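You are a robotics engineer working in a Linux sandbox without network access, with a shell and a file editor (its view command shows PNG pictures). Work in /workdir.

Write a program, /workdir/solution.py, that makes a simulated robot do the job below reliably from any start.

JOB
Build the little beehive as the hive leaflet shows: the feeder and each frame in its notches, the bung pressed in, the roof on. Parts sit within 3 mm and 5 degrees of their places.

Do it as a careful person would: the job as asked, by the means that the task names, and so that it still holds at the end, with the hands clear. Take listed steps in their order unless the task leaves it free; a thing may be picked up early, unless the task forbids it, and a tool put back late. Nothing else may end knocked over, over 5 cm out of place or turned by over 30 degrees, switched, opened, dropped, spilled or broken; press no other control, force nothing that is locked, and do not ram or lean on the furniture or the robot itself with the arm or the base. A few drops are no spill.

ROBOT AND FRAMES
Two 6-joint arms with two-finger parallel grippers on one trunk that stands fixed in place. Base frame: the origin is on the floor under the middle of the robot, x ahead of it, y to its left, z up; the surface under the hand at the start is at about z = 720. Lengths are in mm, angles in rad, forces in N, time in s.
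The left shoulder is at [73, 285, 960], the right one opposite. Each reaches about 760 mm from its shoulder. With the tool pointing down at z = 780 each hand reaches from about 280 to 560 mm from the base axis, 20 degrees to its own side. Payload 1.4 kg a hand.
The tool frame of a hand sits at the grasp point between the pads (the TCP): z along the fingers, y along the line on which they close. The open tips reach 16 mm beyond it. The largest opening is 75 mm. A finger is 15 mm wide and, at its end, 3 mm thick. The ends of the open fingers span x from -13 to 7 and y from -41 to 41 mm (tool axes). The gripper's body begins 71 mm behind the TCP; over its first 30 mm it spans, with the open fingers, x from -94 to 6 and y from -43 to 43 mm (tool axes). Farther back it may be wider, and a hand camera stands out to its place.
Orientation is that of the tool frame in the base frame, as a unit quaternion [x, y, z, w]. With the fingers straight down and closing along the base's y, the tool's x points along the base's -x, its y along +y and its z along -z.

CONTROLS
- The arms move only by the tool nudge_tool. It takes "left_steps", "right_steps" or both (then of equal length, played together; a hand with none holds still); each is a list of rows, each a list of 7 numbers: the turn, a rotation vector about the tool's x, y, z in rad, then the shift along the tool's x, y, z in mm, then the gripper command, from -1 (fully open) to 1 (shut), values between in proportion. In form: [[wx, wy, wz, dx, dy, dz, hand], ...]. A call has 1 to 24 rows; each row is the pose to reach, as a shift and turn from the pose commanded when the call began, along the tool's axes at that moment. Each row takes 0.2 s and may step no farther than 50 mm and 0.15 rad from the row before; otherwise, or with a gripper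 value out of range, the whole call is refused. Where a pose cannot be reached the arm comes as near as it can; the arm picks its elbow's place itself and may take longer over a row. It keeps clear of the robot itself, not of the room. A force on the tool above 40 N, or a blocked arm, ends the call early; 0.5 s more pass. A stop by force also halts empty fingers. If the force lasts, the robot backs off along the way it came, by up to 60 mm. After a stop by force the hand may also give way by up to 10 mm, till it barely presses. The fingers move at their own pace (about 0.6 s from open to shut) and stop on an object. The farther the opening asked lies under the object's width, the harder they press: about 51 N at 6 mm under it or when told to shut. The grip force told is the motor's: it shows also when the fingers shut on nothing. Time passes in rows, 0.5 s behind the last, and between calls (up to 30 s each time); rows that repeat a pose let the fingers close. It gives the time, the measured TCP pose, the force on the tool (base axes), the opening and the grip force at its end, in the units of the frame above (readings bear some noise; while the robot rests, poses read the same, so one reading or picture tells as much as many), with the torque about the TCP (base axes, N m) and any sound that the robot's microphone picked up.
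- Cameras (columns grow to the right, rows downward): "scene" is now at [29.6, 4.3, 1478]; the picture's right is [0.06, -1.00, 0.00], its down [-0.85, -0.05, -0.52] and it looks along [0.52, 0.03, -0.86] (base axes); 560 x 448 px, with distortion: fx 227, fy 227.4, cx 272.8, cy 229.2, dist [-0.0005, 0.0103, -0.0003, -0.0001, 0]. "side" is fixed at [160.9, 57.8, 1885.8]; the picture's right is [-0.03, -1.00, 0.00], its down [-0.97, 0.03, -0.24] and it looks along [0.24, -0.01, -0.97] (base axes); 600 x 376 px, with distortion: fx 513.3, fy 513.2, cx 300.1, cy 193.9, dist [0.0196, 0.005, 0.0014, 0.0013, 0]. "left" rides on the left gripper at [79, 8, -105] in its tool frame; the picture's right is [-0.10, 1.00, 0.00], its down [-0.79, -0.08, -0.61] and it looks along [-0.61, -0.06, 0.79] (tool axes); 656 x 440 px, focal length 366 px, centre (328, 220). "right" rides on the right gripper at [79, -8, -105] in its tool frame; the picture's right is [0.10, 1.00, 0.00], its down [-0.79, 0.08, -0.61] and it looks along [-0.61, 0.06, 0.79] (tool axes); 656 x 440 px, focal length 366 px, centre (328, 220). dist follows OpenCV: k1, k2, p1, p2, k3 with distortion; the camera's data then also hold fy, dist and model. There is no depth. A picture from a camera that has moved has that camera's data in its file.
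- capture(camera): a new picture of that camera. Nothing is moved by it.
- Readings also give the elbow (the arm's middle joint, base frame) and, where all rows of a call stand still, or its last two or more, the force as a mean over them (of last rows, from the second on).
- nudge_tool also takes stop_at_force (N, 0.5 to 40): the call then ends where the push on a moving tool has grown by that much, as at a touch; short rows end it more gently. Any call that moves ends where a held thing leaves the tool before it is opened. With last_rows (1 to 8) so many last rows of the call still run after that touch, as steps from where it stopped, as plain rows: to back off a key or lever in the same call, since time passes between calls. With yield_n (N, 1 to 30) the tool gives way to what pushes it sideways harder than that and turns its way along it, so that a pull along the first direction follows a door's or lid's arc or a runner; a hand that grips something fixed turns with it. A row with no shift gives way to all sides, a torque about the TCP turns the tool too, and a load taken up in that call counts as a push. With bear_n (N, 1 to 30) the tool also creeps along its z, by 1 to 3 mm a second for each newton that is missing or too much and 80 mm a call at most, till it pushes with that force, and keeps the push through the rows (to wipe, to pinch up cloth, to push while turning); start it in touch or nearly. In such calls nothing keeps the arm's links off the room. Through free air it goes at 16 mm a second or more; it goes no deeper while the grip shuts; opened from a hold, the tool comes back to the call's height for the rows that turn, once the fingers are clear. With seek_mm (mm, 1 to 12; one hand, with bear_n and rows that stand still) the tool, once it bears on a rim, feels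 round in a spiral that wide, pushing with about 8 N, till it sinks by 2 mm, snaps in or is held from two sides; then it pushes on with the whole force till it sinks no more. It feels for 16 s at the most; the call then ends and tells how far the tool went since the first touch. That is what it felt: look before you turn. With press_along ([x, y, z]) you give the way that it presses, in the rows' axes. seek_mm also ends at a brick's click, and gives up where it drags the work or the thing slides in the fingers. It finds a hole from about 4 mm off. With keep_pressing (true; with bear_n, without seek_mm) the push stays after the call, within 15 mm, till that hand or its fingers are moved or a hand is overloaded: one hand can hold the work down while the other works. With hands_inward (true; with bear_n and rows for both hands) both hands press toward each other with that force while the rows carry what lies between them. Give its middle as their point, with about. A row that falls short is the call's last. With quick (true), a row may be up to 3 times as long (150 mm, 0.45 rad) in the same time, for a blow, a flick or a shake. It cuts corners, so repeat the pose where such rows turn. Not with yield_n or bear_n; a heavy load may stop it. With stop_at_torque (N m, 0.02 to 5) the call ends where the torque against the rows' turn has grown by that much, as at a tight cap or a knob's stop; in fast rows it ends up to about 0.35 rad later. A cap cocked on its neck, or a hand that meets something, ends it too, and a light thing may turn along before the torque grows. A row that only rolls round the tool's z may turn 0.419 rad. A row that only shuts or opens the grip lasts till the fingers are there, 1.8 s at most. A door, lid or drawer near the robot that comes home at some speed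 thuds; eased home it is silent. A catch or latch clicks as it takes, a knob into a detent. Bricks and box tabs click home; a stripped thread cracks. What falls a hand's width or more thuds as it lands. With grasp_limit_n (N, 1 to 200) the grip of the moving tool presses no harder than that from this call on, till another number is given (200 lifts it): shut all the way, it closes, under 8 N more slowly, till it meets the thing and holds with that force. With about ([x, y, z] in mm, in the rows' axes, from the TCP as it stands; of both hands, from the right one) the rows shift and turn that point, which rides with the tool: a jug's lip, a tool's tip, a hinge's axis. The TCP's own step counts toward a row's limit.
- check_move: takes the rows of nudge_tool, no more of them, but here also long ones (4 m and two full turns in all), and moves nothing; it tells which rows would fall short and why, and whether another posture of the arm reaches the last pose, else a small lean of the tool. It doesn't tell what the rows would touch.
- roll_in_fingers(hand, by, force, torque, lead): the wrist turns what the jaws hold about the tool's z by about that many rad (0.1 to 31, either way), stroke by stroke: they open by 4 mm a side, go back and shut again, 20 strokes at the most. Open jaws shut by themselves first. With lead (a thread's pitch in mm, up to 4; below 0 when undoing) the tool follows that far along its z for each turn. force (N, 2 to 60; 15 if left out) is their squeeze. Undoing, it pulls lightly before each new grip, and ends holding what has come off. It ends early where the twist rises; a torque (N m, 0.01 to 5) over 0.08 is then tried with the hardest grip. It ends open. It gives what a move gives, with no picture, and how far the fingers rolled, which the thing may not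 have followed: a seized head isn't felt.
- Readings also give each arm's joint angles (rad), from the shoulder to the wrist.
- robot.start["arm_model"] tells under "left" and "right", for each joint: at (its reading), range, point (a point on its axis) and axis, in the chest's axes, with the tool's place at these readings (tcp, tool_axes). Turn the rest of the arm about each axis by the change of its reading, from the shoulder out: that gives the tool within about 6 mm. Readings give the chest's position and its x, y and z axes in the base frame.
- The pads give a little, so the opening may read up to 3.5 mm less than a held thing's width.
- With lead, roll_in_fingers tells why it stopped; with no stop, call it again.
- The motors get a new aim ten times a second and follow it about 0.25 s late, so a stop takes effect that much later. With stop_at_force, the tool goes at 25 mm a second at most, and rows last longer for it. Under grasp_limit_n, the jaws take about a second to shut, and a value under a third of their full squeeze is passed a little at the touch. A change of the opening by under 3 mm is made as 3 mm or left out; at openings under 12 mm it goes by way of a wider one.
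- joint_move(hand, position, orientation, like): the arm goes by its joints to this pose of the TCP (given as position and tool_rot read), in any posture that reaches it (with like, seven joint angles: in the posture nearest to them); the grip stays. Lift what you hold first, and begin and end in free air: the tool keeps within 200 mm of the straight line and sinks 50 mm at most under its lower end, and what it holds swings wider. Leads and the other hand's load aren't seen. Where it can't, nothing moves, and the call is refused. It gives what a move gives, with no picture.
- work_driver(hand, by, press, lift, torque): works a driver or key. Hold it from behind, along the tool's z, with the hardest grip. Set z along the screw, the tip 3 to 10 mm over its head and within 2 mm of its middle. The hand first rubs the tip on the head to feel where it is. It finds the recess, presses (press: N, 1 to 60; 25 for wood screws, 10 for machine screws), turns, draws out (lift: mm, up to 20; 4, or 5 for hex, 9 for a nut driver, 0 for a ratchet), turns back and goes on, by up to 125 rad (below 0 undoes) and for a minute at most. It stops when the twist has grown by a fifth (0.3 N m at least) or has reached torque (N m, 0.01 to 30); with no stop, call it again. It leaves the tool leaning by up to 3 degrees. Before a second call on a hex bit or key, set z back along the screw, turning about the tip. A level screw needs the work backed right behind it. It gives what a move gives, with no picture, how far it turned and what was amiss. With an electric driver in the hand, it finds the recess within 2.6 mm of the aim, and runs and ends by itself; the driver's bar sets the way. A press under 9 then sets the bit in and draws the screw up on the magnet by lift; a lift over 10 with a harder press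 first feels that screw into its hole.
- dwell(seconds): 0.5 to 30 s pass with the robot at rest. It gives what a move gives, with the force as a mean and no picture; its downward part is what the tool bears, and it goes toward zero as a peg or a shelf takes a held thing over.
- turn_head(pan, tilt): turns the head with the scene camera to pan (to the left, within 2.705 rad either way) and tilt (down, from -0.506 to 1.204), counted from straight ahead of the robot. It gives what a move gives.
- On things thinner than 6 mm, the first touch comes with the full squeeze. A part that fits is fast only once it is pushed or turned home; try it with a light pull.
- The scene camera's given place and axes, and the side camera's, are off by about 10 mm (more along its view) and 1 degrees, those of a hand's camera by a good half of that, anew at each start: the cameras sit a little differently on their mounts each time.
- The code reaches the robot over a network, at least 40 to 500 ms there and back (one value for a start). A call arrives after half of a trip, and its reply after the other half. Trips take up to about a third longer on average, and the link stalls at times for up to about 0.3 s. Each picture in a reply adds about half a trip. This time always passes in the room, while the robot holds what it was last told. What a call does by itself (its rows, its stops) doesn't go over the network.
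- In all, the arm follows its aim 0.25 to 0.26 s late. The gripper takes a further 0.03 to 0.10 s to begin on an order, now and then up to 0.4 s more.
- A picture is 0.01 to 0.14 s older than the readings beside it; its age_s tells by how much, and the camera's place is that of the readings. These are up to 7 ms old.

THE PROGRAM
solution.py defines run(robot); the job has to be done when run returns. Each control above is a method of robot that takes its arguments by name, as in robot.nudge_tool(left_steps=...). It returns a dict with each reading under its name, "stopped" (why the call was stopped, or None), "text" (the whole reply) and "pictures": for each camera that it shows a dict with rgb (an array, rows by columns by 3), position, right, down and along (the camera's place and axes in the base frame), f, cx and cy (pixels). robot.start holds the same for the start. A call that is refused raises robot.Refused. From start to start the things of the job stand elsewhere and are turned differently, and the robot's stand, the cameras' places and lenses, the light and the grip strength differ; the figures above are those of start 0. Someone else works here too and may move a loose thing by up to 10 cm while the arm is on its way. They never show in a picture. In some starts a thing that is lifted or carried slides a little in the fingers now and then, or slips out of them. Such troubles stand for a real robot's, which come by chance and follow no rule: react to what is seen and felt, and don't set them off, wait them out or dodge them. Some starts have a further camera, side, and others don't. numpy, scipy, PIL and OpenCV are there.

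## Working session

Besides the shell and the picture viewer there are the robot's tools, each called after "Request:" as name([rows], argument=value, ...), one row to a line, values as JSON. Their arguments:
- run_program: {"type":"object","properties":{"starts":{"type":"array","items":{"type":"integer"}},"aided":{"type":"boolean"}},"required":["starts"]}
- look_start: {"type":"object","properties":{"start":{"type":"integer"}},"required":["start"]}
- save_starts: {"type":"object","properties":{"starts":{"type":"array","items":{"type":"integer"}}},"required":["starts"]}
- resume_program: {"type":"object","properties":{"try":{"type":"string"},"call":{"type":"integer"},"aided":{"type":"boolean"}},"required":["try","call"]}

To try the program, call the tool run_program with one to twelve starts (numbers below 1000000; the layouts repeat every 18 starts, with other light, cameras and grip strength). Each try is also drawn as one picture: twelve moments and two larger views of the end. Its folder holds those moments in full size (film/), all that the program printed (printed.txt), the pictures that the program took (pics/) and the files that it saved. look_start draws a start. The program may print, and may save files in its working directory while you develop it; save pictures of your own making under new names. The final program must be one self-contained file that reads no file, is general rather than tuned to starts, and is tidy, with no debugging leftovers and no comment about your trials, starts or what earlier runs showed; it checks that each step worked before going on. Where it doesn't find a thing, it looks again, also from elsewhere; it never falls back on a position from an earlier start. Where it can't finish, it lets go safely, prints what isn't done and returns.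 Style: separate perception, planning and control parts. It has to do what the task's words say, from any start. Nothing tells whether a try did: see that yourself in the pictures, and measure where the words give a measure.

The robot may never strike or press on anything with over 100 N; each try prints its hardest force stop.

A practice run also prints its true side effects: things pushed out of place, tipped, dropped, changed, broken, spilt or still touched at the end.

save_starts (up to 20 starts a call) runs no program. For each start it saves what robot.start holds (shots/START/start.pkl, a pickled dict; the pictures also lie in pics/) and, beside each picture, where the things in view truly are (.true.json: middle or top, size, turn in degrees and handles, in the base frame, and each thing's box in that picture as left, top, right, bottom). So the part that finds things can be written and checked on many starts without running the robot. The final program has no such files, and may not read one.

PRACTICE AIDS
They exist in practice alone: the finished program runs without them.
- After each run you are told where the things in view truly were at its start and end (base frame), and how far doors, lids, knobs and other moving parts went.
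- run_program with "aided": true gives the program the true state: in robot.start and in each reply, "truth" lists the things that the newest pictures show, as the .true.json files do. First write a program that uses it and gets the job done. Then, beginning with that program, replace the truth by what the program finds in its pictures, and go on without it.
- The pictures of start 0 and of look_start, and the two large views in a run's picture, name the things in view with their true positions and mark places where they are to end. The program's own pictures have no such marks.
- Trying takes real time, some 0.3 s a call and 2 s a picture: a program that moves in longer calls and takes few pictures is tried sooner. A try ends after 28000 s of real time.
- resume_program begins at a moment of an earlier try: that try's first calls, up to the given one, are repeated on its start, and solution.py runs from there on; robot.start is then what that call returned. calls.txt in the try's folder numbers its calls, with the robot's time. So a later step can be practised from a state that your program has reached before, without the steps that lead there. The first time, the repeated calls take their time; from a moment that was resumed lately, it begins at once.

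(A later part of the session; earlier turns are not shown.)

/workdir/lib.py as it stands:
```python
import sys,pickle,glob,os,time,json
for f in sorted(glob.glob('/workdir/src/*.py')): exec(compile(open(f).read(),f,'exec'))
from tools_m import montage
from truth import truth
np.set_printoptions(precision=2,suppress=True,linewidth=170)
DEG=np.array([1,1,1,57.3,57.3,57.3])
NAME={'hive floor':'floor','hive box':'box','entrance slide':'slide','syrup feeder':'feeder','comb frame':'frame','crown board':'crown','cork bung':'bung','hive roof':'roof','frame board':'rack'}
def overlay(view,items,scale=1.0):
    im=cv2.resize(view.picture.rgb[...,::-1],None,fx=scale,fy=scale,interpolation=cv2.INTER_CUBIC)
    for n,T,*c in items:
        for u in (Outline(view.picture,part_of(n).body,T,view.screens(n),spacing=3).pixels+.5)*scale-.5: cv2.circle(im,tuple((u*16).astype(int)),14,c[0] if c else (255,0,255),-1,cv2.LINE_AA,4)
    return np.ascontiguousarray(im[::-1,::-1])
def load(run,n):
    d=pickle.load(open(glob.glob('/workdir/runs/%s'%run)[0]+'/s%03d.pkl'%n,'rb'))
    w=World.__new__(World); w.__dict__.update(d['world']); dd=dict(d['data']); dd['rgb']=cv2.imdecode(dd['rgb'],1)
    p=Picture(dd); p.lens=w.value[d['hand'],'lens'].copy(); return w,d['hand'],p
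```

```bash
cd /workdir; cat dev_rec.py; cat build.sh; ls runs/029_start58; grep -v '^ ' runs/029_start58/log.txt | tail -60 | cut -c1-220
```

```text
# ---- development only: records every picture with the belief before it, and logs the steps
import pickle, time as _time, resource, traceback
_LOG=open('log.txt','w'); _TR=open('trace.txt','w'); _N=[0]; _T0=_time.time(); _R=[None]; _CALLS=[]; _CAP=[1300]
np.set_printoptions(precision=1,suppress=True,linewidth=200)
DEG=np.array([1,1,1,57.3,57.3,57.3])
_print=print
def log(*a): _print(*a,file=_LOG,flush=True)
def print(*a): log('PRINT',*a); _print(*a)
class _Rec:
    def __init__(s,r): s.r=r; s.start=r.start; s.calls=0; s.t=0; s.Refused=r.Refused; _R[0]=s; s.cmd={h:pose(r.start[h+'_position'],Rotation.from_quat(r.start[h+'_tool_rot']).as_matrix()) for h in SIDE}
    def capture(s,**k):
        s.calls+=1; s.last=s.r.capture(**k); return s.last
    def __getattr__(s,n):
        def f(**k):
            s.calls+=1; r=getattr(s.r,n)(**k); s.t=r.get('t',s.t)
            if s.t>_CAP[0]: raise KeyboardInterrupt('time cap')
            extra=[l for l in r['text'].split('\n') if not l.startswith(('t:','left','right','chest','head')) and l.strip()]
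            extra=[l[:130] for l in extra if not l.startswith(('stopped','stops so far'))]
            if r.get('stopped') or extra: log('  NOTE',s.calls,(r['stopped'] or '')[:130],extra,r['left_force'],r['right_force'])
            for h in SIDE:
                if h+'_steps' in k:
                    M=pose(r[h+'_position'],Rotation.from_quat(r[h+'_tool_rot']).as_matrix()); v=k[h+'_steps'][-1]
                    s.cmd[h]=s.cmd[h]@from_twist(np.r_[v[3:6],v[:3]]) if not r.get('stopped') else M
                    C=s.cmd[h]; w=s.world; _CALLS.append((s.calls,h,C,M,w.held(h),w.load[h],np.array(r[h+'_force']),np.array(r[h+'_wrist_torque'])))
                    _print(s.calls,h[0],len(k[h+'_steps']),'t%.1f'%s.t,M[:3,3],'lead',C[:3,3]-M[:3,3],np.degrees(Rotation.from_matrix(C[:3,:3]@M[:3,:3].T).as_rotvec()),'F',np.array(r[h+'_force']),'w',r[h+'_width'],r[h+'_grasp_force'],'STOP'*bool(r.get('stopped')),file=_TR,flush=True)
            return r
        return f
def _wrap(c,n,post):
    f=getattr(c,n)
    def g(self,*a,**k):
        r=f(self,*a,**k); post(self,r,*a,**k); return r
    setattr(c,n,g)
def _shot(self,p,hand):
    _N[0]+=1; r=self.robot.last; d=dict(r['pictures'][hand]); d['rgb']=cv2.imencode('.png',d['rgb'])[1]
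    pickle.dump(dict(hand=hand,world=self.world.__dict__,data=d,truth=r.get('truth')),open('s%03d.pkl'%_N[0],'wb'))
    log('shot',_N[0],hand,'call',self.robot.calls,'t %.0f real %.0f cpu %.0f mem %d'%(self.robot.t,_time.time()-_T0,_time.process_time(),resource.getrusage(0).ru_maxrss/1000))
_wrap(Eyes,'shoot',_shot)
_wrap(Builder,'__init__',lambda s,r,robot: setattr(robot,'world',s.world))
_fit=fit_body; _M=[]
def fit_body(p,b,T,*a,**k): m=_fit(p,b,T,*a,**k); _M.append((m,T)); del _M[:-4]; return m
_see=Eyes.see
def _see2(s,h,p,n,*a,**k):
    _M.clear(); r=_see(s,h,p,n,*a,**k); m,T=max(_M,key=lambda x:x[0].score-.04*(x is not _M[0]))
    log('   see',n,r,'/'.join('%.2f'%x[0].score for x in _M),'n%d'%m.count,to_twist(inverse(T)@m.T)*DEG); return r
Eyes.see=_see2
_wrap(Eyes,'spot',lambda s,r,h,p,n,*a: log('   spot',n,r))
_search=search
def search(views,n,*a,**k):
    R=_search(views,n,*a,**k); log('  search',n,*['%.2f:%.0f(%d,%d,%d|%d/%d)'%(x.rating,x.weight,*apply(x.T,part_of(n).body.middle),yaw_of(x.T),tilt_of(x.T)) for x in R[:1]+[x for x in R if x.differs(R[0])][:2]]); return R
_pl=plan_legs
def plan_legs(w,n,*a,**k):
    L=_pl(w,n,*a,**k); log('PLAN',n,L and ['%s%s w%d t%d a%d @%s'%(l.hand[0],'~'*l.end.in_air,l.grasp.width,tilt_of(l.end.T@l.grasp.T@DOWN),l.grasp.askew,(l.grasp.T@shift(z=8))[:3,3].round()) for l in L]); return L
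_wrap(Arms,'fingers',lambda s,r,h,w,**k: log('  fingers',h,'%.0f'%w,s.world.width[h],s.reply[h+'_grasp_force'],s.reply[h+'_force']))
_wrap(Arms,'line_up',lambda s,r,h,T,b,P,*a,**k: log('  line_up',np.array(s.stray(h,T,b,P)),'call',s.robot.calls))
_wrap(Arms,'go',lambda s,r,h,q,*a: log('  go',h,s.world.pose(h)[:3,3],'call',s.robot.calls))
_wrap(Arms,'bear',lambda s,r,h,kg: log('  bear',kg,s.world.pose(h)[:3,3],s.reply[h+'_force'],'call',s.robot.calls))
_wrap(Handler,'feel_way_in',lambda s,r,h,T,P: len(T) and log('  lead' if len(T)==1 and s.world.held(h)[0]=='f' else '  feel',r,np.array(s.arms.stray(h,T[-1],UP,P)),s.arms.reply[h+'_force'],'call',s.arms.robot.calls))
_wrap(Arms,'push',lambda s,r,h,kg: log('  push',h,kg,s.snapped,s.world.pose(h)[:3,3],'call',s.robot.calls))
_wrap(Arms,'glide',lambda s,r,h,T: log('  glide',h,T[-1][:3,3]-T[0][:3,3],s.world.pose(h)[:3,3]-T[-1][:3,3],'call',s.robot.calls))
_mis=misfit
def misfit(w,n):
    r=_mis(w,n); T,C=w.relative(SEATS[n].base,n); log('  misfit',n,np.array(r),'sd',np.sqrt(np.diag(C))*DEG,T[:3,3]); return r
_run=run
def run(robot):
    try: _run(_Rec(robot))
    except (Exception,KeyboardInterrupt): log(traceback.format_exc()); _print('CRASH')
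    pickle.dump(_CALLS,open('calls.pkl','wb'))
#!/bin/bash
# build.sh [dev files...] : solution.py from src/ plus development tails
cd /workdir; { first=1; for f in src/*.py "$@"; do [ $first = 1 ] || printf '\n\n'; first=0; cat $f; done; } > solution.py; python -m py_compile solution.py && wc -l solution.py
calls.pkl
calls.txt
film
film.png
log.txt
pics
printed.txt
s001.pkl
s002.pkl
s003.pkl
s004.pkl
s005.pkl
s006.pkl
s007.pkl
s008.pkl
s009.pkl
s010.pkl
s011.pkl
s012.pkl
s013.pkl
s014.pkl
s015.pkl
s016.pkl
s017.pkl
s018.pkl
s019.pkl
s020.pkl
s021.pkl
s022.pkl
s023.pkl
s024.pkl
s025.pkl
s026.pkl
s027.pkl
s028.pkl
s029.pkl
s030.pkl
s031.pkl
s032.pkl
s033.pkl
s034.pkl
s035.pkl
s036.pkl
s037.pkl
s038.pkl
s039.pkl
s040.pkl
s041.pkl
s042.pkl
s043.pkl
s044.pkl
s045.pkl
s046.pkl
s047.pkl
s048.pkl
s049.pkl
s050.pkl
s051.pkl
s052.pkl
s053.pkl
s054.pkl
s055.pkl
s056.pkl
s057.pkl
s058.pkl
s059.pkl
s060.pkl
s061.pkl
s062.pkl
s063.pkl
s064.pkl
s065.pkl
s066.pkl
s067.pkl
s068.pkl
s069.pkl
s070.pkl
s071.pkl
s072.pkl
s073.pkl
s074.pkl
s075.pkl
s076.pkl
s077.pkl
s078.pkl
s079.pkl
s080.pkl
s081.pkl
s082.pkl
s083.pkl
s084.pkl
s085.pkl
s086.pkl
s087.pkl
s088.pkl
s089.pkl
s090.pkl
s091.pkl
s092.pkl
s093.pkl
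s094.pkl
s095.pkl
s096.pkl
s097.pkl
s098.pkl
s099.pkl
s100.pkl
s101.pkl
s102.pkl
s103.pkl
s104.pkl
s105.pkl
s106.pkl
s107.pkl
s108.pkl
s109.pkl
s110.pkl
s111.pkl
s112.pkl
s113.pkl
s114.pkl
s115.pkl
s116.pkl
s117.pkl
s118.pkl
s119.pkl
s120.pkl
s121.pkl
s122.pkl
s123.pkl
s124.pkl
s125.pkl
s126.pkl
s127.pkl
s128.pkl
s129.pkl
s130.pkl
s131.pkl
solution.py
trace.txt
shot 87 right call 282 t 489 real 2253 cpu 130 mem 522
shot 88 left call 283 t 489 real 2258 cpu 131 mem 522
shot 89 right call 288 t 496 real 2291 cpu 132 mem 522
shot 90 left call 289 t 496 real 2299 cpu 133 mem 522
shot 91 right call 297 t 506 real 2361 cpu 133 mem 522
shot 92 left call 298 t 506 real 2369 cpu 134 mem 522
shot 93 left call 302 t 512 real 2396 cpu 135 mem 522
shot 94 right call 303 t 512 real 2401 cpu 136 mem 522
PLAN crown ['r w13 t39 a0 @[-15.   0.  20.]']
shot 95 right call 307 t 521 real 2429 cpu 138 mem 522
shot 96 right call 312 t 531 real 2476 cpu 141 mem 522
PLAN crown ['r w13 t39 a0 @[-16.   0.  19.]']
shot 97 right call 316 t 541 real 2535 cpu 143 mem 522
shot 98 left call 317 t 541 real 2543 cpu 144 mem 522
shot 99 right call 320 t 546 real 2559 cpu 145 mem 522
shot 100 left call 321 t 546 real 2568 cpu 147 mem 522
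shot 101 right call 328 t 555 real 2621 cpu 148 mem 522
shot 102 left call 329 t 555 real 2632 cpu 149 mem 522
shot 103 left call 333 t 561 real 2664 cpu 150 mem 522
shot 104 right call 334 t 561 real 2668 cpu 150 mem 522
PLAN bung ['r w31 t35 a0 @[ 0.  0. 20.]']
shot 105 right call 337 t 569 real 2695 cpu 153 mem 522
shot 106 right call 342 t 575 real 2717 cpu 153 mem 522
PLAN bung ['r w31 t36 a0 @[ 2. -2. 19.]']
shot 107 right call 346 t 585 real 2768 cpu 156 mem 522
shot 108 left call 347 t 585 real 2778 cpu 157 mem 522
shot 109 right call 350 t 589 real 2797 cpu 157 mem 522
shot 110 left call 351 t 589 real 2805 cpu 158 mem 522
shot 111 right call 355 t 594 real 2834 cpu 159 mem 522
shot 112 left call 356 t 594 real 2846 cpu 160 mem 522
shot 113 right call 358 t 598 real 2861 cpu 161 mem 522
shot 114 left call 359 t 598 real 2867 cpu 161 mem 522
shot 115 right call 363 t 603 real 2893 cpu 162 mem 522
shot 116 left call 364 t 603 real 2903 cpu 163 mem 522
shot 117 right call 366 t 606 real 2917 cpu 164 mem 522
shot 118 left call 367 t 606 real 2923 cpu 164 mem 522
shot 119 right call 371 t 611 real 2948 cpu 165 mem 522
shot 120 left call 372 t 611 real 2958 cpu 166 mem 522
shot 121 left call 376 t 617 real 2988 cpu 167 mem 522
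shot 122 right call 377 t 617 real 2993 cpu 167 mem 522
shot 123 right call 381 t 626 real 3027 cpu 168 mem 522
shot 124 right call 389 t 636 real 3107 cpu 168 mem 522
shot 125 right call 397 t 646 real 3183 cpu 169 mem 522
shot 126 right call 399 t 648 real 3193 cpu 169 mem 522
shot 127 right call 401 t 650 real 3203 cpu 169 mem 522
PLAN roof None
shot 128 left call 404 t 659 real 3233 cpu 172 mem 694
PLAN roof None
shot 129 left call 407 t 664 real 3257 cpu 175 mem 695
PRINT Trouble: the left arm was stopped in row 8 (left hand): the arm was blocked (hand on something outside); the commanded pose is now the measured one.
PRINT Trouble: the left arm fell short on its route.
PLAN roof None
shot 130 left call 417 t 688 real 3359 cpu 177 mem 695
PRINT Trouble: the left arm was stopped in row 8 (left hand): the arm was blocked (hand on something outside); the commanded pose is now the measured one.
PRINT Trouble: the left arm fell short on its route.
PLAN roof None
shot 131 left call 427 t 708 real 3434 cpu 180 mem 695
PRINT Trouble: the left arm was stopped in row 9 (left hand): the arm was blocked (hand on something outside); the commanded pose is now the measured one.
PRINT Trouble: the left arm fell short on its route.
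PRINT Not fitted: roof.
```

```bash
cd /workdir; awk '/^shot 127/{f=1} f' runs/029_start58/log.txt | cut -c1-240; tail -32 runs/029_start58/trace.txt | cut -c1-200
```

```text
shot 127 right call 401 t 650 real 3203 cpu 169 mem 522
   see box True 0.95 n52 [ 2.  -2.3  0.2 -0.  -0.1 -0.2]
   see crown True 0.76/0.77 n399 [-0.3 -0.1 -0.2  0.   0.1 -0.1]
  misfit crown [1.8 1.2 0. ] sd [0.2 0.2 0.2 0.1 0.1 0.1] [ -1.1  -1.4 105.4]
  misfit roof [ 409.5 -113.2    1.5] sd [2.7 2.3 2.4 0.6 0.7 0.8] [105.9 394.6 -24. ]
PLAN roof None
  fingers left 0 0.0 43.0 [0.0, 0.1, 0.9]
  go left [690.9 424.6 838.6] call 403
shot 128 left call 404 t 659 real 3233 cpu 172 mem 694
   see roof False 0.59/0.69 n186 [  0.4 -12.7   1.6  -0.6   0.1  -1.5]
  search roof 0.76:66(707,416,757|-2/3) 0.70:50(685,411,765|2/3) 0.64:46(719,384,752|3/2)
  misfit roof [ 402.3 -113.7    0.7] sd [3.4 3.3 3.6 1.4 1.4 1.3] [114.3 384.4 -25.8]
PLAN roof None
  fingers left 0 0.0 43.5 [-2.0, -0.4, 0.2]
  go left [702.2 419.  840. ] call 406
shot 129 left call 407 t 664 real 3257 cpu 175 mem 695
   see roof True 0.80 n178 [-0.6 -6.3  1.7 -0.3  1.7 -0.7]
  line_up [ 1.1 -1. ] call 409
  NOTE 411 stopped in row 8 (left hand): the arm was blocked (hand on something outside); the commanded pose is now the measured one [] [7.3, 2.0, -0.4] [-0.7, -2.2, 0.2]
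PRINT Trouble: the left arm was stopped in row 8 (left hand): the arm was blocked (hand on something outside); the commanded pose is now the measured one.
PRINT Trouble: the left arm fell short on its route.
  go left [ 293.1  300.2 1251.1] call 413
  go right [ 279.2 -421.6 1233.9] call 414
  misfit roof [ 398.1 -109.4    1.3] sd [2.  1.8 2.1 0.3 0.3 0.6] [113.4 379.9 -24.2]
PLAN roof None
  fingers left 0 0.0 42.9 [-0.2, 0.8, 1.2]
  go left [701.7 412.2 839.8] call 416
shot 130 left call 417 t 688 real 3359 cpu 177 mem 695
   see roof True 0.82 n143 [-0.7  2.1  0.7  0.1  0.   0.4]
  line_up [ 0.6 -0.7] call 420
  NOTE 422 stopped in row 8 (left hand): the arm was blocked (hand on something outside); the commanded pose is now the measured one [] [7.0, 1.9, -1.0] [0.4, -0.1, 0.0]
PRINT Trouble: the left arm was stopped in row 8 (left hand): the arm was blocked (hand on something outside); the commanded pose is now the measured one.
PRINT Trouble: the left arm fell short on its route.
  go left [ 294.3  300.9 1248.2] call 424
  misfit roof [ 399.3 -109.2    1. ] sd [1.6 1.6 2.  0.2 0.3 0.4] [113.  381.3 -23.7]
PLAN roof None
  fingers left 0 0.0 43.3 [-0.5, -1.0, -0.3]
  go left [694.9 412.8 834.5] call 426
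shot 131 left call 427 t 708 real 3434 cpu 180 mem 695
   see roof True 0.81 n146 [-2.7  0.4 -0.4 -0.  -0.1  0.5]
  line_up [ 0.9 -1.2] call 428
  NOTE 430 stopped in row 9 (left hand): the arm was blocked (hand on something outside); the commanded pose is now the measured one [] [10.8, 2.8, -2.3] [-0.4, 0.1, -0.8]
PRINT Trouble: the left arm was stopped in row 9 (left hand): the arm was blocked (hand on something outside); the commanded pose is now the measured one.
PRINT Trouble: the left arm fell short on its route.
  go left [ 295.5  300.1 1247.8] call 432
PRINT Not fitted: roof.
394 r 12 t643.3 [564.8 -27.7 899.6] lead [-10.3  -5.8 -19. ] [-1.8  3.6 -0.2] F [0.7 1.1 4. ] w 0.0 44.5 
395 r 3 t644.6 [566.2 -27.7 901. ] lead [-0.8  1.3 -0.5] [ 0.3 -0.1 -0.2] F [-0.5 -1.2 -0.2] w 0.0 45.3 
396 r 2 t645.7 [565.9 -27.6 933.9] lead [-0.5  0.2 -1.8] [-0.1  0.3  0.1] F [-8.6 -4.2 -2.2] w 0.0 45.1 
398 r 4 t647.9 [447.7 -30.4 973.1] lead [-4.5  3.   2. ] [0.3 0.1 0.2] F [-0.2  0.1 -1.2] w 74.8 0.0 
400 r 6 t650.5 [411.3  88.2 960.7] lead [-0.8  2.3 -1. ] [ 0.   0.1 -0. ] F [-3.3 -8.4 -2.9] w 74.8 0.1 
402 l 3 t654.8 [ 280.1  308.8 1221.6] lead [ 0.7 -1.2  1.9] [-0.   0.2  0. ] F [0.  0.1 0.9] w 0.0 43.0 
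403 l 16 t658.8 [672.6 435.2 822.5] lead [ 3.3  2.6 -0.1] [ 0.3 -0.5 -0.2] F [-7.6 -3.6 -0.3] w 0.0 43.2 
405 l 3 t663.1 [672.7 435.2 822.7] lead [ 3.2  2.6 -0.3] [ 0.3 -0.5 -0.2] F [-2.  -0.4  0.2] w 0.0 43.5 
406 l 1 t664.0 [684.1 430.3 823.7] lead [ 1.9 -1.3 -1.6] [ 0.  -0.1  0.1] F [-6.6 -2.2  0.2] w 0.0 43.3 
408 l 2 t665.6 [686.  422.5 802.8] lead [ 0.5  0.2 -6.3] [-0.4  0.5  0.1] F [0.1 0.3 0.8] w 0.0 43.7 
409 l 1 t666.5 [685.  424.5 797.9] lead [-0.1  1.3 -2.1] [-0.3  0.3  0. ] F [ 0.1 -0.4  1.5] w 0.0 43.6 
410 l 3 t667.8 [686.8 423.3 792.3] lead [-1.9  0.9 -8.3] [-0.1  0.9 -0. ] F [1.8 0.3 0.2] w 0.0 43.3 
411 l 8 t670.6 [696.  425.  791.7] lead [0. 0. 0.] [0. 0. 0.] F [ 7.3  2.  -0.4] w 0.0 43.2 STOP
412 l 17 t674.7 [ 315.   304.3 1219.2] lead [-36.    1.9   1.5] [ 0.5 -3.5  0.6] F [-1.2  0.5 -6. ] w 0.0 43.5 
413 l 1 t675.6 [ 280.8  306.6 1230.5] lead [-32.6   1.3  -8.9] [ 0.3 -1.6  0.4] F [-0.6 -0.9  0.2] w 0.0 43.4 
414 r 18 t680.0 [ 283.2 -415.9 1239.3] lead [-1.2  2.7 -0.5] [-0.1 -0.3 -0.1] F [-0.9  1.  -4. ] w 74.8 0.0 
415 l 3 t683.3 [ 281.6  306.7 1229.4] lead [-33.4   1.2  -7.8] [ 0.3 -2.   0.4] F [-0.2  0.8  1.2] w 0.0 42.9 
416 l 17 t687.6 [683.7 423.4 823.7] lead [-22.8   6.2  -0.9] [ 0.1 -1.9  0.3] F [-0.1 -0.3  0.2] w 0.0 42.9 
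418 l 2 t689.2 [681.5 426.8 793.2] lead [-21.6   5.    2.9] [ 0.1 -2.   0.3] F [2.1 0.3 1.4] w 0.0 43.2 
419 l 1 t690.3 [684.1 425.3 796.5] lead [-20.3   4.5  13. ] [ 0.3 -2.5  0.3] F [10.2  2.7 -1.6] w 0.0 43.2 
420 l 1 t691.3 [683.3 426.9 799. ] lead [-20.7   5.4  12.1] [ 0.4 -2.5  0.4] F [-10.2  -2.9   0.4] w 0.0 43.3 
421 l 4 t692.8 [683.4 425.9 792.9] lead [-21.1   4.4   0.4] [ 0.1 -1.8  0.1] F [ 5.1  1.1 -0.7] w 0.0 43.4 
422 l 8 t695.6 [691.3 430.3 791.9] lead [0. 0. 0.] [0. 0. 0.] F [ 7.   1.9 -1. ] w 0.0 43.2 STOP
423 l 18 t699.7 [ 310.6  303.9 1223.6] lead [-31.6   2.8  -2.7] [ 0.3 -1.8  0.4] F [-0.9  0.3 -2.2] w 0.0 43.3 
424 l 1 t700.6 [ 281.6  307.1 1228. ] lead [-29.    1.9  -9.6] [ 0.5 -1.1 -0.2] F [-0.9 -0.6 -0.1] w 0.0 42.8 
425 l 3 t703.6 [ 281.6  307.2 1227.9] lead [-29.    1.8  -9.5] [ 0.5 -1.2 -0.1] F [-0.5 -1.  -0.3] w 0.0 43.3 
426 l 17 t707.8 [676.7 423.7 818.8] lead [-14.4   5.5   1.2] [ 0.4 -2.5 -0.3] F [-5.5 -1.4  1. ] w 0.0 43.5 
428 l 2 t709.4 [680.2 426.  797.8] lead [-14.1   5.    0.7] [-0.  -1.9  0. ] F [-11.4  -4.1   1.3] w 0.0 43.2 
429 l 2 t710.5 [683.4 426.4 791.4] lead [-15.2   4.5  -1.3] [-0.  -0.9 -0. ] F [-3.1 -1.   2. ] w 0.0 42.8 
430 l 9 t713.5 [691.  428.3 789.4] lead [0. 0. 0.] [0. 0. 0.] F [10.8  2.8 -2.3] w 0.0 43.7 STOP
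431 l 18 t717.8 [ 313.2  304.  1222.1] lead [-34.2   2.5  -1.6] [ 0.3 -2.7  0.1] F [-0.9  1.6 -3. ] w 0.0 43.3 
432 l 1 t718.6 [ 283.1  306.2 1227.5] lead [-32.9   2.5  -8.5] [ 0.4 -1.6 -0.2] F [-0.3 -1.1  2.9] w 0.0 43.4 
```

View /workdir/runs/029_start58/film.png

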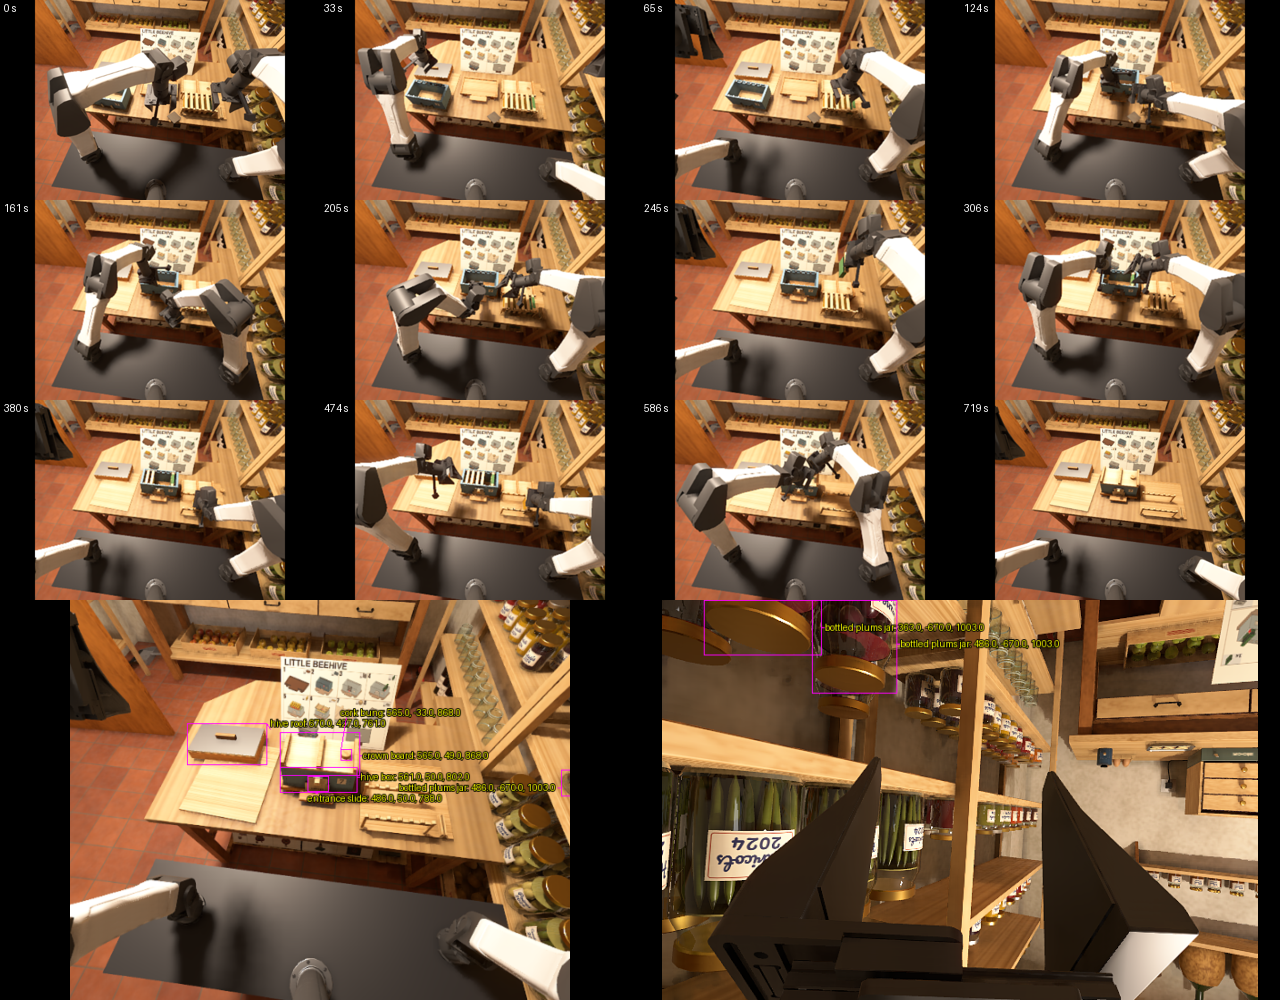

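```bash
cd /workdir; grep -E 'PLAN|PRINT|NOTE|glide|search' runs/029_start60/log.txt | awk '/PLAN slide/{f=1} f' | cut -c1-200
```

```text
PLAN slide ['r~ w66 t52 a0 @[ 3.  0. 28.]', 'l w18 t74 a0 @[-11.   0.  66.]']
PLAN slide ['r~ w66 t52 a0 @[ 2.  0. 29.]', 'l w18 t74 a0 @[-11.   0.  66.]']
PLAN slide ['l w18 t75 a0 @[-12.  -0.  65.]']
PLAN feeder ['r w18 t29 a0 @[0. 0. 0.]']
PLAN feeder ['r w18 t28 a0 @[ 3. -0. -2.]']
PRINT Trouble: something holds the right hand back.
  NOTE 122 stopped in row 4 (right hand): the force on the tool passed its limit at 40 N (the readings are from after the stop); the commande [] [0.3, -0.3, 0.5] [-2.5, -1.1, -3.7]
PRINT Trouble: the right arm was stopped in row 4 (right hand): the force on the tool passed its limit at 40 N (the readings are from after the stop); the commanded pose is now the measured one.
PLAN feeder ['r w18 t28 a0 @[ 1. -1. -2.]', 'r w18 t29 a0 @[0. 0. 0.]']
PRINT Trouble: the right arm fell short on its route.
PLAN feeder ['r w18 t28 a0 @[ 1. -1. -2.]', 'r w18 t29 a0 @[0. 0. 0.]']
PLAN feeder ['r w18 t29 a0 @[0. 0. 0.]']
PLAN feeder ['r w18 t29 a0 @[ 1. -0.  2.]', 'r w18 t29 a0 @[0. 0. 0.]']
PLAN feeder ['r w18 t29 a0 @[0. 0. 0.]']
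PLAN feeder ['r w18 t30 a0 @[-1. -0.  1.]', 'r w18 t29 a0 @[0. 0. 0.]']
PLAN feeder ['r w18 t29 a0 @[0. 0. 0.]']
PLAN feeder ['r w18 t29 a0 @[ 2. -0.  2.]', 'r w18 t29 a0 @[0. 0. 0.]']
PLAN feeder ['r w18 t29 a0 @[0. 0. 0.]']
PLAN feeder ['r w18 t30 a0 @[ 1. -0.  0.]', 'r w18 t29 a0 @[0. 0. 0.]']
PLAN feeder ['r w18 t29 a0 @[20.  0.  0.]']
PLAN feeder ['r w18 t30 a0 @[20. -0.  2.]']
PLAN frame 1 ['r w18 t0 a0 @[ 0.  0. -1.]', 'l w18 t29 a0 @[0. 0. 0.]']
PLAN frame 1 ['r w18 t0 a0 @[ 1.  0. -3.]', 'l w18 t29 a0 @[0. 0. 0.]']
PLAN frame 1 ['l w18 t29 a0 @[0. 0. 0.]']
PLAN frame 1 ['l w18 t30 a0 @[ 0.  0. -1.]']
PLAN frame 2 ['r w18 t49 a0 @[-20.   0.   0.]']
PLAN frame 2 ['r w18 t49 a0 @[-21.  -0.  -0.]']
PLAN frame 3 ['r w18 t49 a0 @[0. 0. 0.]']
PLAN frame 3 ['r w18 t49 a0 @[-2. -0.  1.]']
PLAN frame 4 ['r w18 t39 a0 @[0. 0. 0.]']
PLAN frame 4 ['r w18 t40 a0 @[1. 0. 1.]']
PRINT Trouble: something holds the right hand back.
  NOTE 365 stopped in row 4 (right hand): the force on the tool passed its limit at 40 N (the readings are from after the stop); the commande [] [0.0, 0.0, -0.9] [6.5, 4.3, 0.6]
PRINT Trouble: the right arm was stopped in row 4 (right hand): the force on the tool passed its limit at 40 N (the readings are from after the stop); the commanded pose is now the measured one.
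PLAN frame 4 ['r w18 t38 a0 @[ 1.  0. -0.]', 'l w18 t38 a0 @[ 1.  0. -0.]']
PRINT Trouble: the right arm fell short on its route.
PLAN frame 4 ['r w18 t38 a0 @[ 1.  0. -0.]', 'l w18 t38 a0 @[ 1.  0. -0.]']
PLAN frame 4 ['l w18 t39 a0 @[0. 0. 0.]']
PLAN frame 4 ['l w18 t40 a0 @[ 1. -0. -1.]']
PRINT Trouble: the box is not where it was.
  search box 0.74:236(508,57,799|-7/1) 0.75:201(523,59,795|172/1) 0.75:200(517,56,798|172/1)
PLAN frame 4 ['l w18 t41 a0 @[ 3. -0. -1.]']
PLAN frame 5 ['r w18 t29 a0 @[-20.   0.   0.]']
PLAN frame 5 ['r w18 t30 a0 @[-20.  -0.   0.]']
PLAN crown ['r w13 t39 a0 @[ 0.  0. 20.]']
PLAN crown ['r w13 t39 a0 @[ 1.  0. 19.]']
PLAN bung ['r w31 t34 a0 @[ 0.  0. 20.]']
PLAN bung ['r w31 t38 a0 @[ 4. -1. 19.]']
  NOTE 563 stopped in row 8 (right hand): the arm was blocked (hand on something outside); the commanded pose is now the measured one ['heard: snap'] [0.4, -0.5, -1.2] [-3.5, -3.4, 0.9]
PLAN crown ['l w13 t19 a0 @[-0.  0. 20.]']
PLAN crown ['l w13 t19 a0 @[-1. -0. 19.]']
PLAN roof None
  glide left [-48.  48.   0.] [-18.5 -10.2 -18.6] call 606
  search roof 0.86:301(608,389,760|175/0) 0.75:219(606,366,761|175/0) 0.66:155(587,413,776|174/4)
PLAN roof None
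  glide left [-24.   0.   0.] [ 1.3 -1.4  3.9] call 621
  search roof 0.87:303(597,386,759|175/0) 0.73:191(598,411,760|175/0) 0.43:-17(532,389,770|175/3)
PLAN roof None
  glide left [-12.   0.   0.] [9.8 0.7 4.1] call 637
  search roof 0.84:284(598,386,759|175/0) 0.70:181(596,410,761|175/0) 0.63:144(587,349,762|-2/1)
PLAN roof None
  glide left [-12.   0.   0.] [8.7 0.3 3.7] call 651
  search roof 0.86:296(598,386,759|175/0) 0.72:205(593,366,761|176/0) 0.72:186(598,410,760|176/0)
PLAN roof None
  glide left [-12.   0.   0.] [9.6 0.7 3.7] call 667
  search roof 0.85:273(597,386,760|175/0) 0.72:180(597,413,760|175/0) 0.50:37(567,385,761|174/2)
PLAN roof None
  glide left [-12.   0.   0.] [11.  -0.   4.1] call 681
  search roof 0.87:307(598,387,759|175/0) 0.71:199(592,364,761|175/0) 0.72:193(596,407,761|174/0)
PLAN roof None
  glide left [-12.   0.   0.] [8.9 1.4 3.6] call 695
  search roof 0.83:257(596,387,760|175/0) 0.69:166(597,366,757|176/1) 0.59:103(576,389,765|175/7)
PLAN roof None
  glide left [-12.   0.   0.] [ 8.3 -0.   4.1] call 709
  search roof 0.86:294(597,386,759|175/0) 0.71:182(596,409,760|175/0) 0.46:8(529,391,759|174/1)
PLAN roof None
  glide left [-12.   0.   0.] [ 8.7 -0.4  4. ] call 726
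  search roof 0.86:299(597,387,759|175/0) 0.73:198(597,409,760|177/1) 0.48:17(644,261,753|85/2)
PLAN roof None
  glide left [-12.   0.   0.] [9.6 0.4 3.9] call 740
  search roof 0.86:300(595,386,759|175/0) 0.72:204(592,366,761|176/1) 0.64:150(585,348,763|-2/1)
PLAN roof None
  glide left [-12.   0.   0.] [9.5 2.  3.8] call 754
  search roof 0.83:260(594,387,759|175/0) 0.56:84(549,389,756|174/3) 0.51:52(531,390,753|175/2)
PLAN roof None
  glide left [-12.   0.   0.] [7.9 0.7 3.9] call 768
  search roof 0.83:262(593,387,759|175/0) 0.51:46(567,389,762|174/2) 0.49:30(548,391,758|174/3)
PLAN roof ['l w15 t35 a0 @[  0. -34.  57.]']
PLAN roof ['l w15 t35 a0 @[  0. -34.  59.]']
PRINT The hive is built.
```

```bash
cd /workdir; grep -E 'PLAN|PRINT|NOTE|glide|search' runs/029_start71/log.txt | awk '/PLAN crown/{f=1} f' | cut -c1-200
```

```text
PLAN crown ['r w13 t39 a0 @[ 0.  0. 20.]', 'r w13 t49 a0 @[ 0.  0. 20.]']
PLAN crown ['r w13 t40 a0 @[ 1.  0. 20.]', 'r w13 t49 a0 @[ 0.  0. 20.]']
PLAN crown ['r w13 t49 a0 @[ 0.  0. 20.]']
  search crown 0.66:98(620,-4,867|29/0) 0.62:78(619,-5,868|-150/0) 0.30:-4(736,43,732|-79/0)
PLAN crown ['r w13 t50 a0 @[ 1. -0. 21.]']
PLAN bung ['l w31 t55 a0 @[ 0.  0. 19.]']
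  search bung 0.58:18(402,-280,731|7/4) 0.59:13(272,-365,745|7/1) 0.58:13(370,-363,741|14/3)
PLAN bung ['l w31 t62 a0 @[ 1.  3. 19.]']
  NOTE 446  ['heard: snap'] [0.3, -0.4, 0.1] [7.8, 4.5, 4.1]
PLAN crown ['l w13 t49 a0 @[ 0.  0. 20.]']
PLAN crown ['l w13 t49 a0 @[-2. -0. 19.]']
PLAN roof None
  glide left [-144.    0.    0.] [-28.7  -0.8 -51.7] call 521
  search roof 0.75:187(661,322,759|177/0) 0.67:138(659,301,760|177/0) 0.57:81(623,326,766|178/4)
PLAN roof None
  glide left [-96.   0.   0.] [-18.7  -0.7 -48.6] call 536
  search roof 0.81:226(645,321,760|177/0) 0.71:169(643,298,760|177/0) 0.51:34(689,273,772|89/3)
PLAN roof None
  glide left [-72.  24.   0.] [ -9.1  -5.4 -18.6] call 551
  search roof 0.82:260(625,325,760|176/0) 0.59:97(614,272,766|0/4) 0.56:54(673,268,762|87/0)
PLAN roof None
  NOTE 564 stopped in row 11 (left hand): the force on the tool passed its limit at 40 N (the readings are from after the stop); the commande [] [-0.1, 0.1, 0.8] [0.5, 0.7, -0.3]
PRINT Trouble: the left arm was stopped in row 11 (left hand): the force on the tool passed its limit at 40 N (the readings are from after the stop); the commanded pose is now the measured one.
PLAN roof None
  glide left [-48.   0.   0.] [ -2.9   0.4 -17.7] call 573
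  search roof 0.83:263(627,324,759|176/0) 0.69:159(623,348,760|177/0) 0.60:73(672,268,763|85/0)
PLAN roof None
  glide left [-48.  24.   0.] [ -1.8  -6.9 -16.5] call 587
  search roof 0.83:283(624,324,759|176/0) 0.70:184(619,299,760|176/0) 0.56:57(666,271,766|87/0)
PLAN roof None
  glide left [-48.  24.   0.] [ -6.6  -4.1 -16.7] call 601
  search roof 0.80:254(616,330,758|176/0) 0.50:41(578,328,757|178/6) 0.49:31(589,326,750|176/1)
PLAN roof None
  glide left [-48.   0.   0.] [ -6.2  -0.1 -20.8] call 615
  search roof 0.85:267(619,328,757|176/0) 0.69:168(613,307,760|177/1) 0.59:94(574,330,772|178/1)
PLAN roof None
  glide left [-48.   0.   0.] [ -3.8  -0.5 -19.6] call 630
  search roof 0.82:257(616,325,758|176/0) 0.71:168(615,346,759|176/0) 0.55:70(579,319,770|177/2)
PLAN roof None
  NOTE 644 stopped in row 3 (left hand): the force on the tool passed its limit at 40 N (the readings are from after the stop); the commanded [] [0.3, -0.6, -1.6] [-0.1, 0.6, 0.7]
PRINT Trouble: the left arm was stopped in row 3 (left hand): the force on the tool passed its limit at 40 N (the readings are from after the stop); the commanded pose is now the measured one.
PLAN roof None
  glide left [-36.   0.   0.] [-25.4  -2.2 -17.3] call 653
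  search roof 0.83:267(611,325,757|176/0) 0.71:189(609,305,759|176/0) 0.72:178(610,347,759|176/0)
PLAN roof None
  glide left [-36.   0.   0.] [-20.6  -2.1 -17.7] call 667
  search roof 0.82:258(609,325,757|176/0) 0.69:160(607,345,760|177/1) 0.69:156(614,350,755|176/0)
PLAN roof None
  glide left [-36.   0.   0.] [-19.2  -1.  -17.4] call 684
  search roof 0.82:260(608,325,757|176/0) 0.68:164(603,299,760|177/0) 0.53:58(576,321,769|177/1)
PLAN roof None
  NOTE 699 stopped in row 3 (left hand): the force on the tool passed its limit at 40 N (the readings are from after the stop); the commanded [] [1.4, -0.1, -0.5] [0.3, 0.1, -0.2]
PRINT Trouble: the left arm was stopped in row 3 (left hand): the force on the tool passed its limit at 40 N (the readings are from after the stop); the commanded pose is now the measured one.
PLAN roof None
  glide left [-36.   0.   0.] [-20.   -1.5 -17.4] call 710
  search roof 0.84:272(604,325,757|176/0) 0.71:171(601,349,760|177/0) 0.65:136(578,319,769|177/1)
PLAN roof None
  glide left [-24.  12.   0.] [-9.7  4.  -0.8] call 727
  search roof 0.85:282(590,334,757|174/0) 0.54:70(568,333,765|178/4) 0.42:-15(685,195,763|67/0)
PLAN roof ['l~ w15 t77 a0 @[  0. -34.  57.]', 'r w46 t89 a0 @[79.  0. 23.]']
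PLAN roof ['l~ w15 t77 a0 @[ -0. -34.  59.]', 'r w46 t89 a0 @[79.  0. 23.]']
PLAN roof ['r w46 t89 a0 @[81. -1. 22.]']
PRINT The hive is built.
```

```bash
cd /workdir; awk '/PLAN slide/{f=1} f' runs/029_start69/log.txt | grep -v '^   see' | cut -c1-210 | head -90
```

```text
PLAN slide None
  fingers right 0 0.0 35.7 [0.0, -0.2, 1.4]
  go right [ 280.9 -357.7  792. ] call 61
shot 22 right call 62 t 162 real 629 cpu 76 mem 514
  line_up [0.8 1.2] call 64
  bear -0.52 [ 282.4 -357.2  758.8] [1.5, -0.4, 4.8] call 66
  glide right [-48. -72.   0.] [ 0.6 -0.4 -4.3] call 68
  bear 0.0 [ 234.9 -428.3  752.2] [-0.2, 0.3, 0.8] call 69
  go left [ 189.3  507.2 1238.6] call 71
  go right [ 232.6 -404.3  986.8] call 72
shot 23 right call 73 t 180 real 709 cpu 77 mem 514
  go right [ 203.8 -498.5  976.6] call 75
shot 24 right call 76 t 191 real 747 cpu 78 mem 514
  search slide 0.71:80(238,-412,734|16/88) 0.77:74(240,-412,732|-160/73) 0.68:69(238,-412,733|-164/92)
  go right [ 193.5 -431.7  815.6] call 77
shot 25 right call 78 t 199 real 773 cpu 82 mem 514
  search slide 0.64:81(239,-412,732|-160/74) 0.59:80(238,-412,734|-165/92) 0.59:78(238,-412,733|17/88)
  go right [ 205.2 -460.7  825.7] call 79
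shot 26 right call 80 t 206 real 800 cpu 86 mem 514
  search slide 0.62:138(237,-413,736|16/90) 0.61:125(237,-412,733|-164/92) 0.59:109(237,-412,733|-164/92)
  misfit slide [438.2 -21.7  16. ] sd [3.1 2.9 2.9 0.9 1.4 1.4] [-264.9 -421.7  -22.2]
PLAN slide ['r~ w18 t90 a0 @[-12.   0.  66.]', 'l~ w66 t77 a0 @[ 3.  0. 38.]', 'r w18 t44 a0 @[-12.   0.  66.]']
  go right [ 258.3 -375.1  798.1] call 82
shot 27 right call 83 t 227 real 887 cpu 103 mem 514
  search slide 0.63:40(132,-542,741|-10/89) 0.62:39(185,-524,731|0/90) 0.61:33(135,-544,740|133/86)
  go right [  95.3 -528.2  840.8] call 86
shot 28 right call 87 t 238 real 925 cpu 109 mem 514
  search slide 0.57:57(238,-412,732|-164/90) 0.54:41(238,-412,732|16/89) 0.54:41(129,-544,744|-6/97)
  go right [ 326.3 -252.3 1040.3] call 88
shot 29 right call 89 t 246 real 954 cpu 114 mem 514
  search slide 0.60:85(238,-412,732|-163/90) 0.58:72(238,-411,732|15/89) 0.58:72(238,-411,732|16/89)
  go right [ 187.6 -433.7  810.8] call 90
shot 30 right call 91 t 257 real 992 cpu 122 mem 514
  search slide 0.55:77(238,-412,732|-163/90) 0.53:60(238,-411,732|15/89) 0.53:58(238,-411,732|16/89)
  go right [ 234.8 -111.   936.5] call 93
shot 31 right call 94 t 270 real 1040 cpu 131 mem 514
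  search slide 0.55:83(238,-412,732|-163/90) 0.53:64(238,-411,732|16/89) 0.53:63(238,-411,732|16/89)
  go right [ 215.8 -420.4  837.3] call 96
shot 32 right call 97 t 284 real 1091 cpu 142 mem 514
  search slide 0.52:77(238,-412,732|-163/90) 0.51:61(238,-411,732|16/89) 0.51:59(238,-411,732|16/89)
  go right [ 461.7 -326.1  935.9] call 98
shot 33 right call 99 t 296 real 1136 cpu 152 mem 514
  search slide 0.52:77(238,-412,732|-163/90) 0.51:60(238,-411,732|16/89) 0.51:58(238,-411,732|16/89)
  go right [ 198.1 -421.8  820.7] call 100
shot 34 right call 101 t 311 real 1186 cpu 163 mem 550
  search slide 0.52:64(225,-420,731|17/95) 0.50:53(239,-411,732|15/90) 0.50:48(239,-411,732|15/89)
  go right [ 219.9 -449.5  985.6] call 102
shot 35 right call 103 t 325 real 1238 cpu 174 mem 568
  go right [ 218.1 -351.9  988.1] call 105
shot 36 right call 106 t 332 real 1262 cpu 175 mem 568
  search slide 0.74:95(238,-411,733|-164/92) 0.82:89(238,-415,722|22/80) 0.72:86(238,-411,735|18/88)
  go right [ 185.7 -432.7  812.2] call 108
shot 37 right call 109 t 339 real 1287 cpu 178 mem 568
  search slide 0.60:87(238,-411,733|-163/92) 0.59:77(238,-411,736|17/88) 0.65:48(188,-283,733|95/77)
  go right [ 199.5 -459.7  809.1] call 110
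shot 38 right call 111 t 346 real 1314 cpu 182 mem 568
  search slide 0.62:142(238,-411,733|-164/92) 0.61:125(239,-412,734|18/89) 0.59:66(134,-470,722|-179/71)
  misfit slide [436.9 -23.4 164.3] sd [3.  2.8 2.8 0.9 1.4 1.4] [-191.5 -400.3  -23.5]
PLAN slide None
  fingers right 0 0.0 37.4 [-0.3, -0.1, -0.2]
  go right [ 237.4 -410.   776.8] call 114
shot 39 right call 115 t 362 real 1365 cpu 192 mem 568
  search slide 0.61:50(239,-411,732|-164/89) 0.61:48(239,-411,732|15/90) 0.61:47(239,-411,732|15/90)
  line_up [ 1.3 -1.2] call 116
  bear -0.52 [ 237.2 -409.   741.6] [-0.9, -0.3, 5.4] call 118
  glide right [ 0. 12.  0.] [ 0.5 -1.9  0.9] call 120
  bear 0.0 [ 238.6 -400.3  742.4] [-3.4, 1.1, -0.3] call 121
  go right [ 188.8 -455.4  977. ] call 124
shot 40 right call 125 t 379 real 1417 cpu 196 mem 568
  go right [ 249.6 -330.1  986.6] call 127
shot 41 right call 128 t 389 real 1445 cpu 197 mem 568
  search slide 0.73:93(240,-407,735|18/92) 0.72:86(240,-406,728|-164/92) 0.71:84(239,-407,732|-164/90)
  go right [ 195.2 -443.8  813.5] call 129
shot 42 right call 130 t 397 real 1471 cpu 201 mem 568
  search slide 0.67:127(239,-407,736|17/91) 0.66:113(240,-407,730|-165/92) 0.65:109(240,-407,729|-165/93)
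  misfit slide [433.1 -19.6  17.3] sd [3.  2.9 2.8 0.9 1.3 1.4] [-264.7 -416.2  -20.8]
PLAN slide ['r~ w18 t90 a0 @[-12.   0.  66.]', 'l~ w66 t77 a0 @[ 3.  0. 38.]', 'r w18 t44 a0 @[-12.   0.  66.]']
  go right [ 258.3 -371.6  795. ] call 133
shot 43 right call 134 t 408 real 1507 cpu 206 mem 568
  search slide 0.63:43(186,-519,735|-7/85) 0.67:36(142,-488,735|-102/75) 0.59:33(134,-538,742|-22/91)
  go right [ 139.1 -516.6  817.1] call 137
shot 44 right call 138 t 418 real 1539 cpu 211 mem 568
  search slide 0.59:70(239,-407,732|-164/90) 0.59:67(240,-407,730|15/89) 0.59:66(240,-407,731|15/89)
  go right [ 199.9 -455.4  806.9] call 139
shot 45 right call 140 t 425 real 1562 cpu 216 mem 568
  search slide 0.61:121(239,-407,732|-164/90) 0.61:116(240,-407,730|15/89) 0.61:115(240,-407,731|15/89)
  go right [ 228.6 -413.6  827. ] call 141
shot 46 right call 142 t 434 real 1590 cpu 222 mem 568
  search slide 0.66:203(239,-407,732|-164/90) 0.61:152(240,-407,731|15/89) 0.61:151(240,-407,731|15/89)
  misfit slide [432.9 -25.5 164.9] sd [2.8 2.8 2.7 0.8 0.9 0.9] [-190.8 -396.7  -25.5]
```

View /workdir/runs/029_start69/film.png

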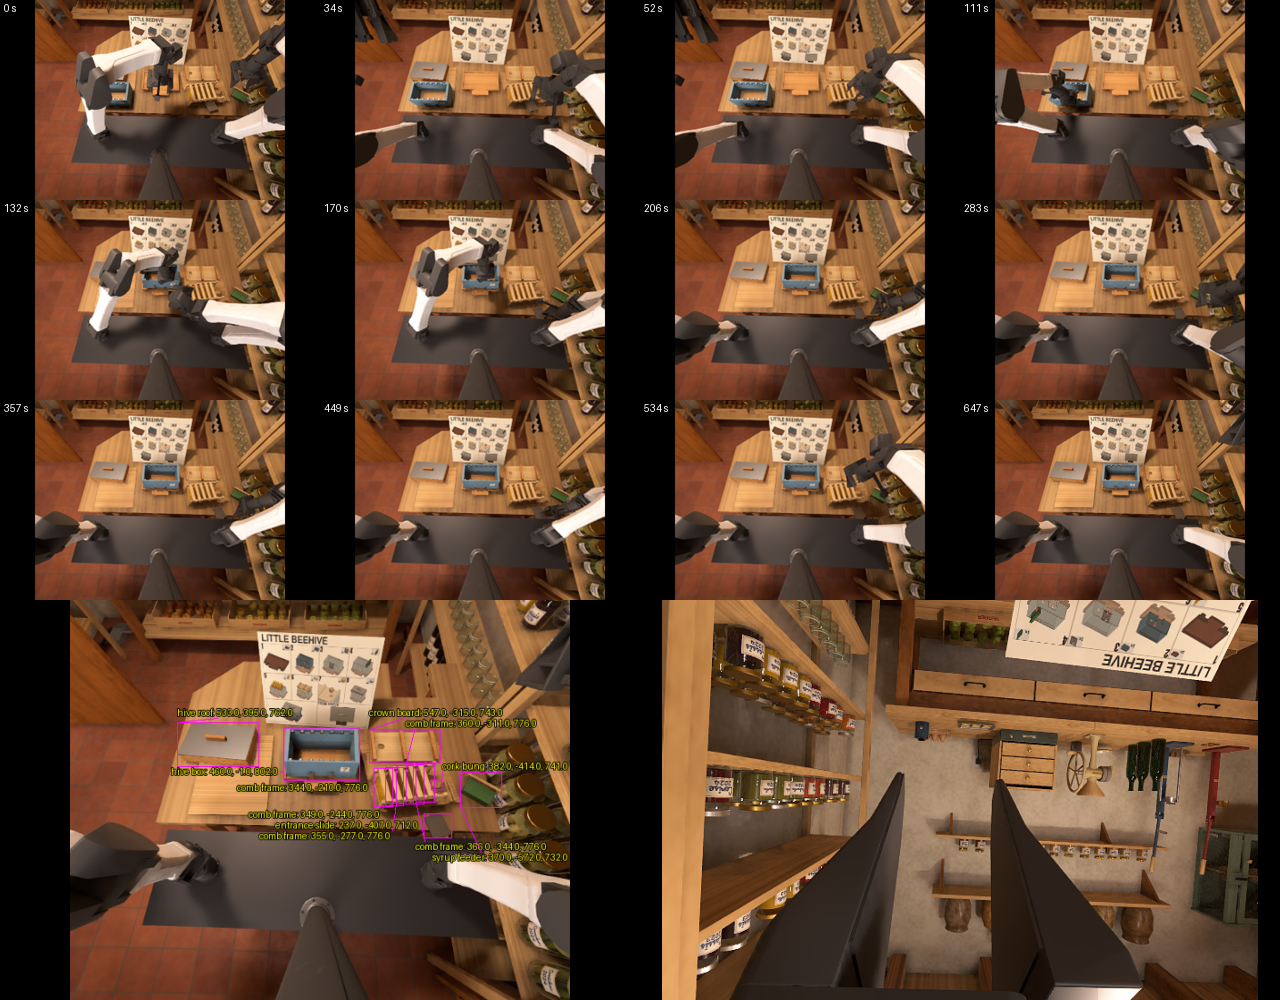

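```bash
cd /workdir; cat show.py | head -30; grep -n 'slide' runs/029_start69/log.txt | head -8 | cut -c1-200; export OMP_NUM_THREADS=1 OPENBLAS_NUM_THREADS=1; python show.py v/out.png 2 1 029_start69 22 23 25 26
```

```text
# show.py out cols scale run n...   : pictures with the belief after them (next shot's world is not used) drawn in
from lib import *
out,cols,scale,run=sys.argv[1],int(sys.argv[2]),float(sys.argv[3]),sys.argv[4]; I=[];L=[]
for n in map(int,sys.argv[5:]):
    w,h,p=load(run,n); v=View(w,h,p)
    I.append(overlay(v,[] if os.environ.get('RAW') else [(k,v.back@w.pose(k)) for k in w.holder],scale)); L.append('%d %s'%(n,h))
cv2.imwrite('v/'+out+'.png',montage(I,cols,L,1.0))
36:  search slide 0.81:120(282,-357,729|17/81) 0.80:105(282,-357,728|-164/98) 0.67:81(278,-358,743|-71/87)
43:  search slide 0.86:199(281,-357,729|16/81) 0.83:168(281,-357,730|-163/98) 0.82:167(281,-357,730|-163/98)
98:  misfit slide [371.1 -15.5  16.2] sd [3.  2.8 2.9 0.9 1.1 1.2] [-148.2 -344.7  -19.6]
99:PLAN slide None
104:   see slide True 0.87 n86 [-0.9 -0.3 -1.8  0.   0.6 -0.2]
116:  search slide 0.71:80(238,-412,734|16/88) 0.77:74(240,-412,732|-160/73) 0.68:69(238,-412,733|-164/92)
120:  search slide 0.64:81(239,-412,732|-160/74) 0.59:80(238,-412,734|-165/92) 0.59:78(238,-412,733|17/88)
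124:  search slide 0.62:138(237,-413,736|16/90) 0.61:125(237,-412,733|-164/92) 0.59:109(237,-412,733|-164/92)
```

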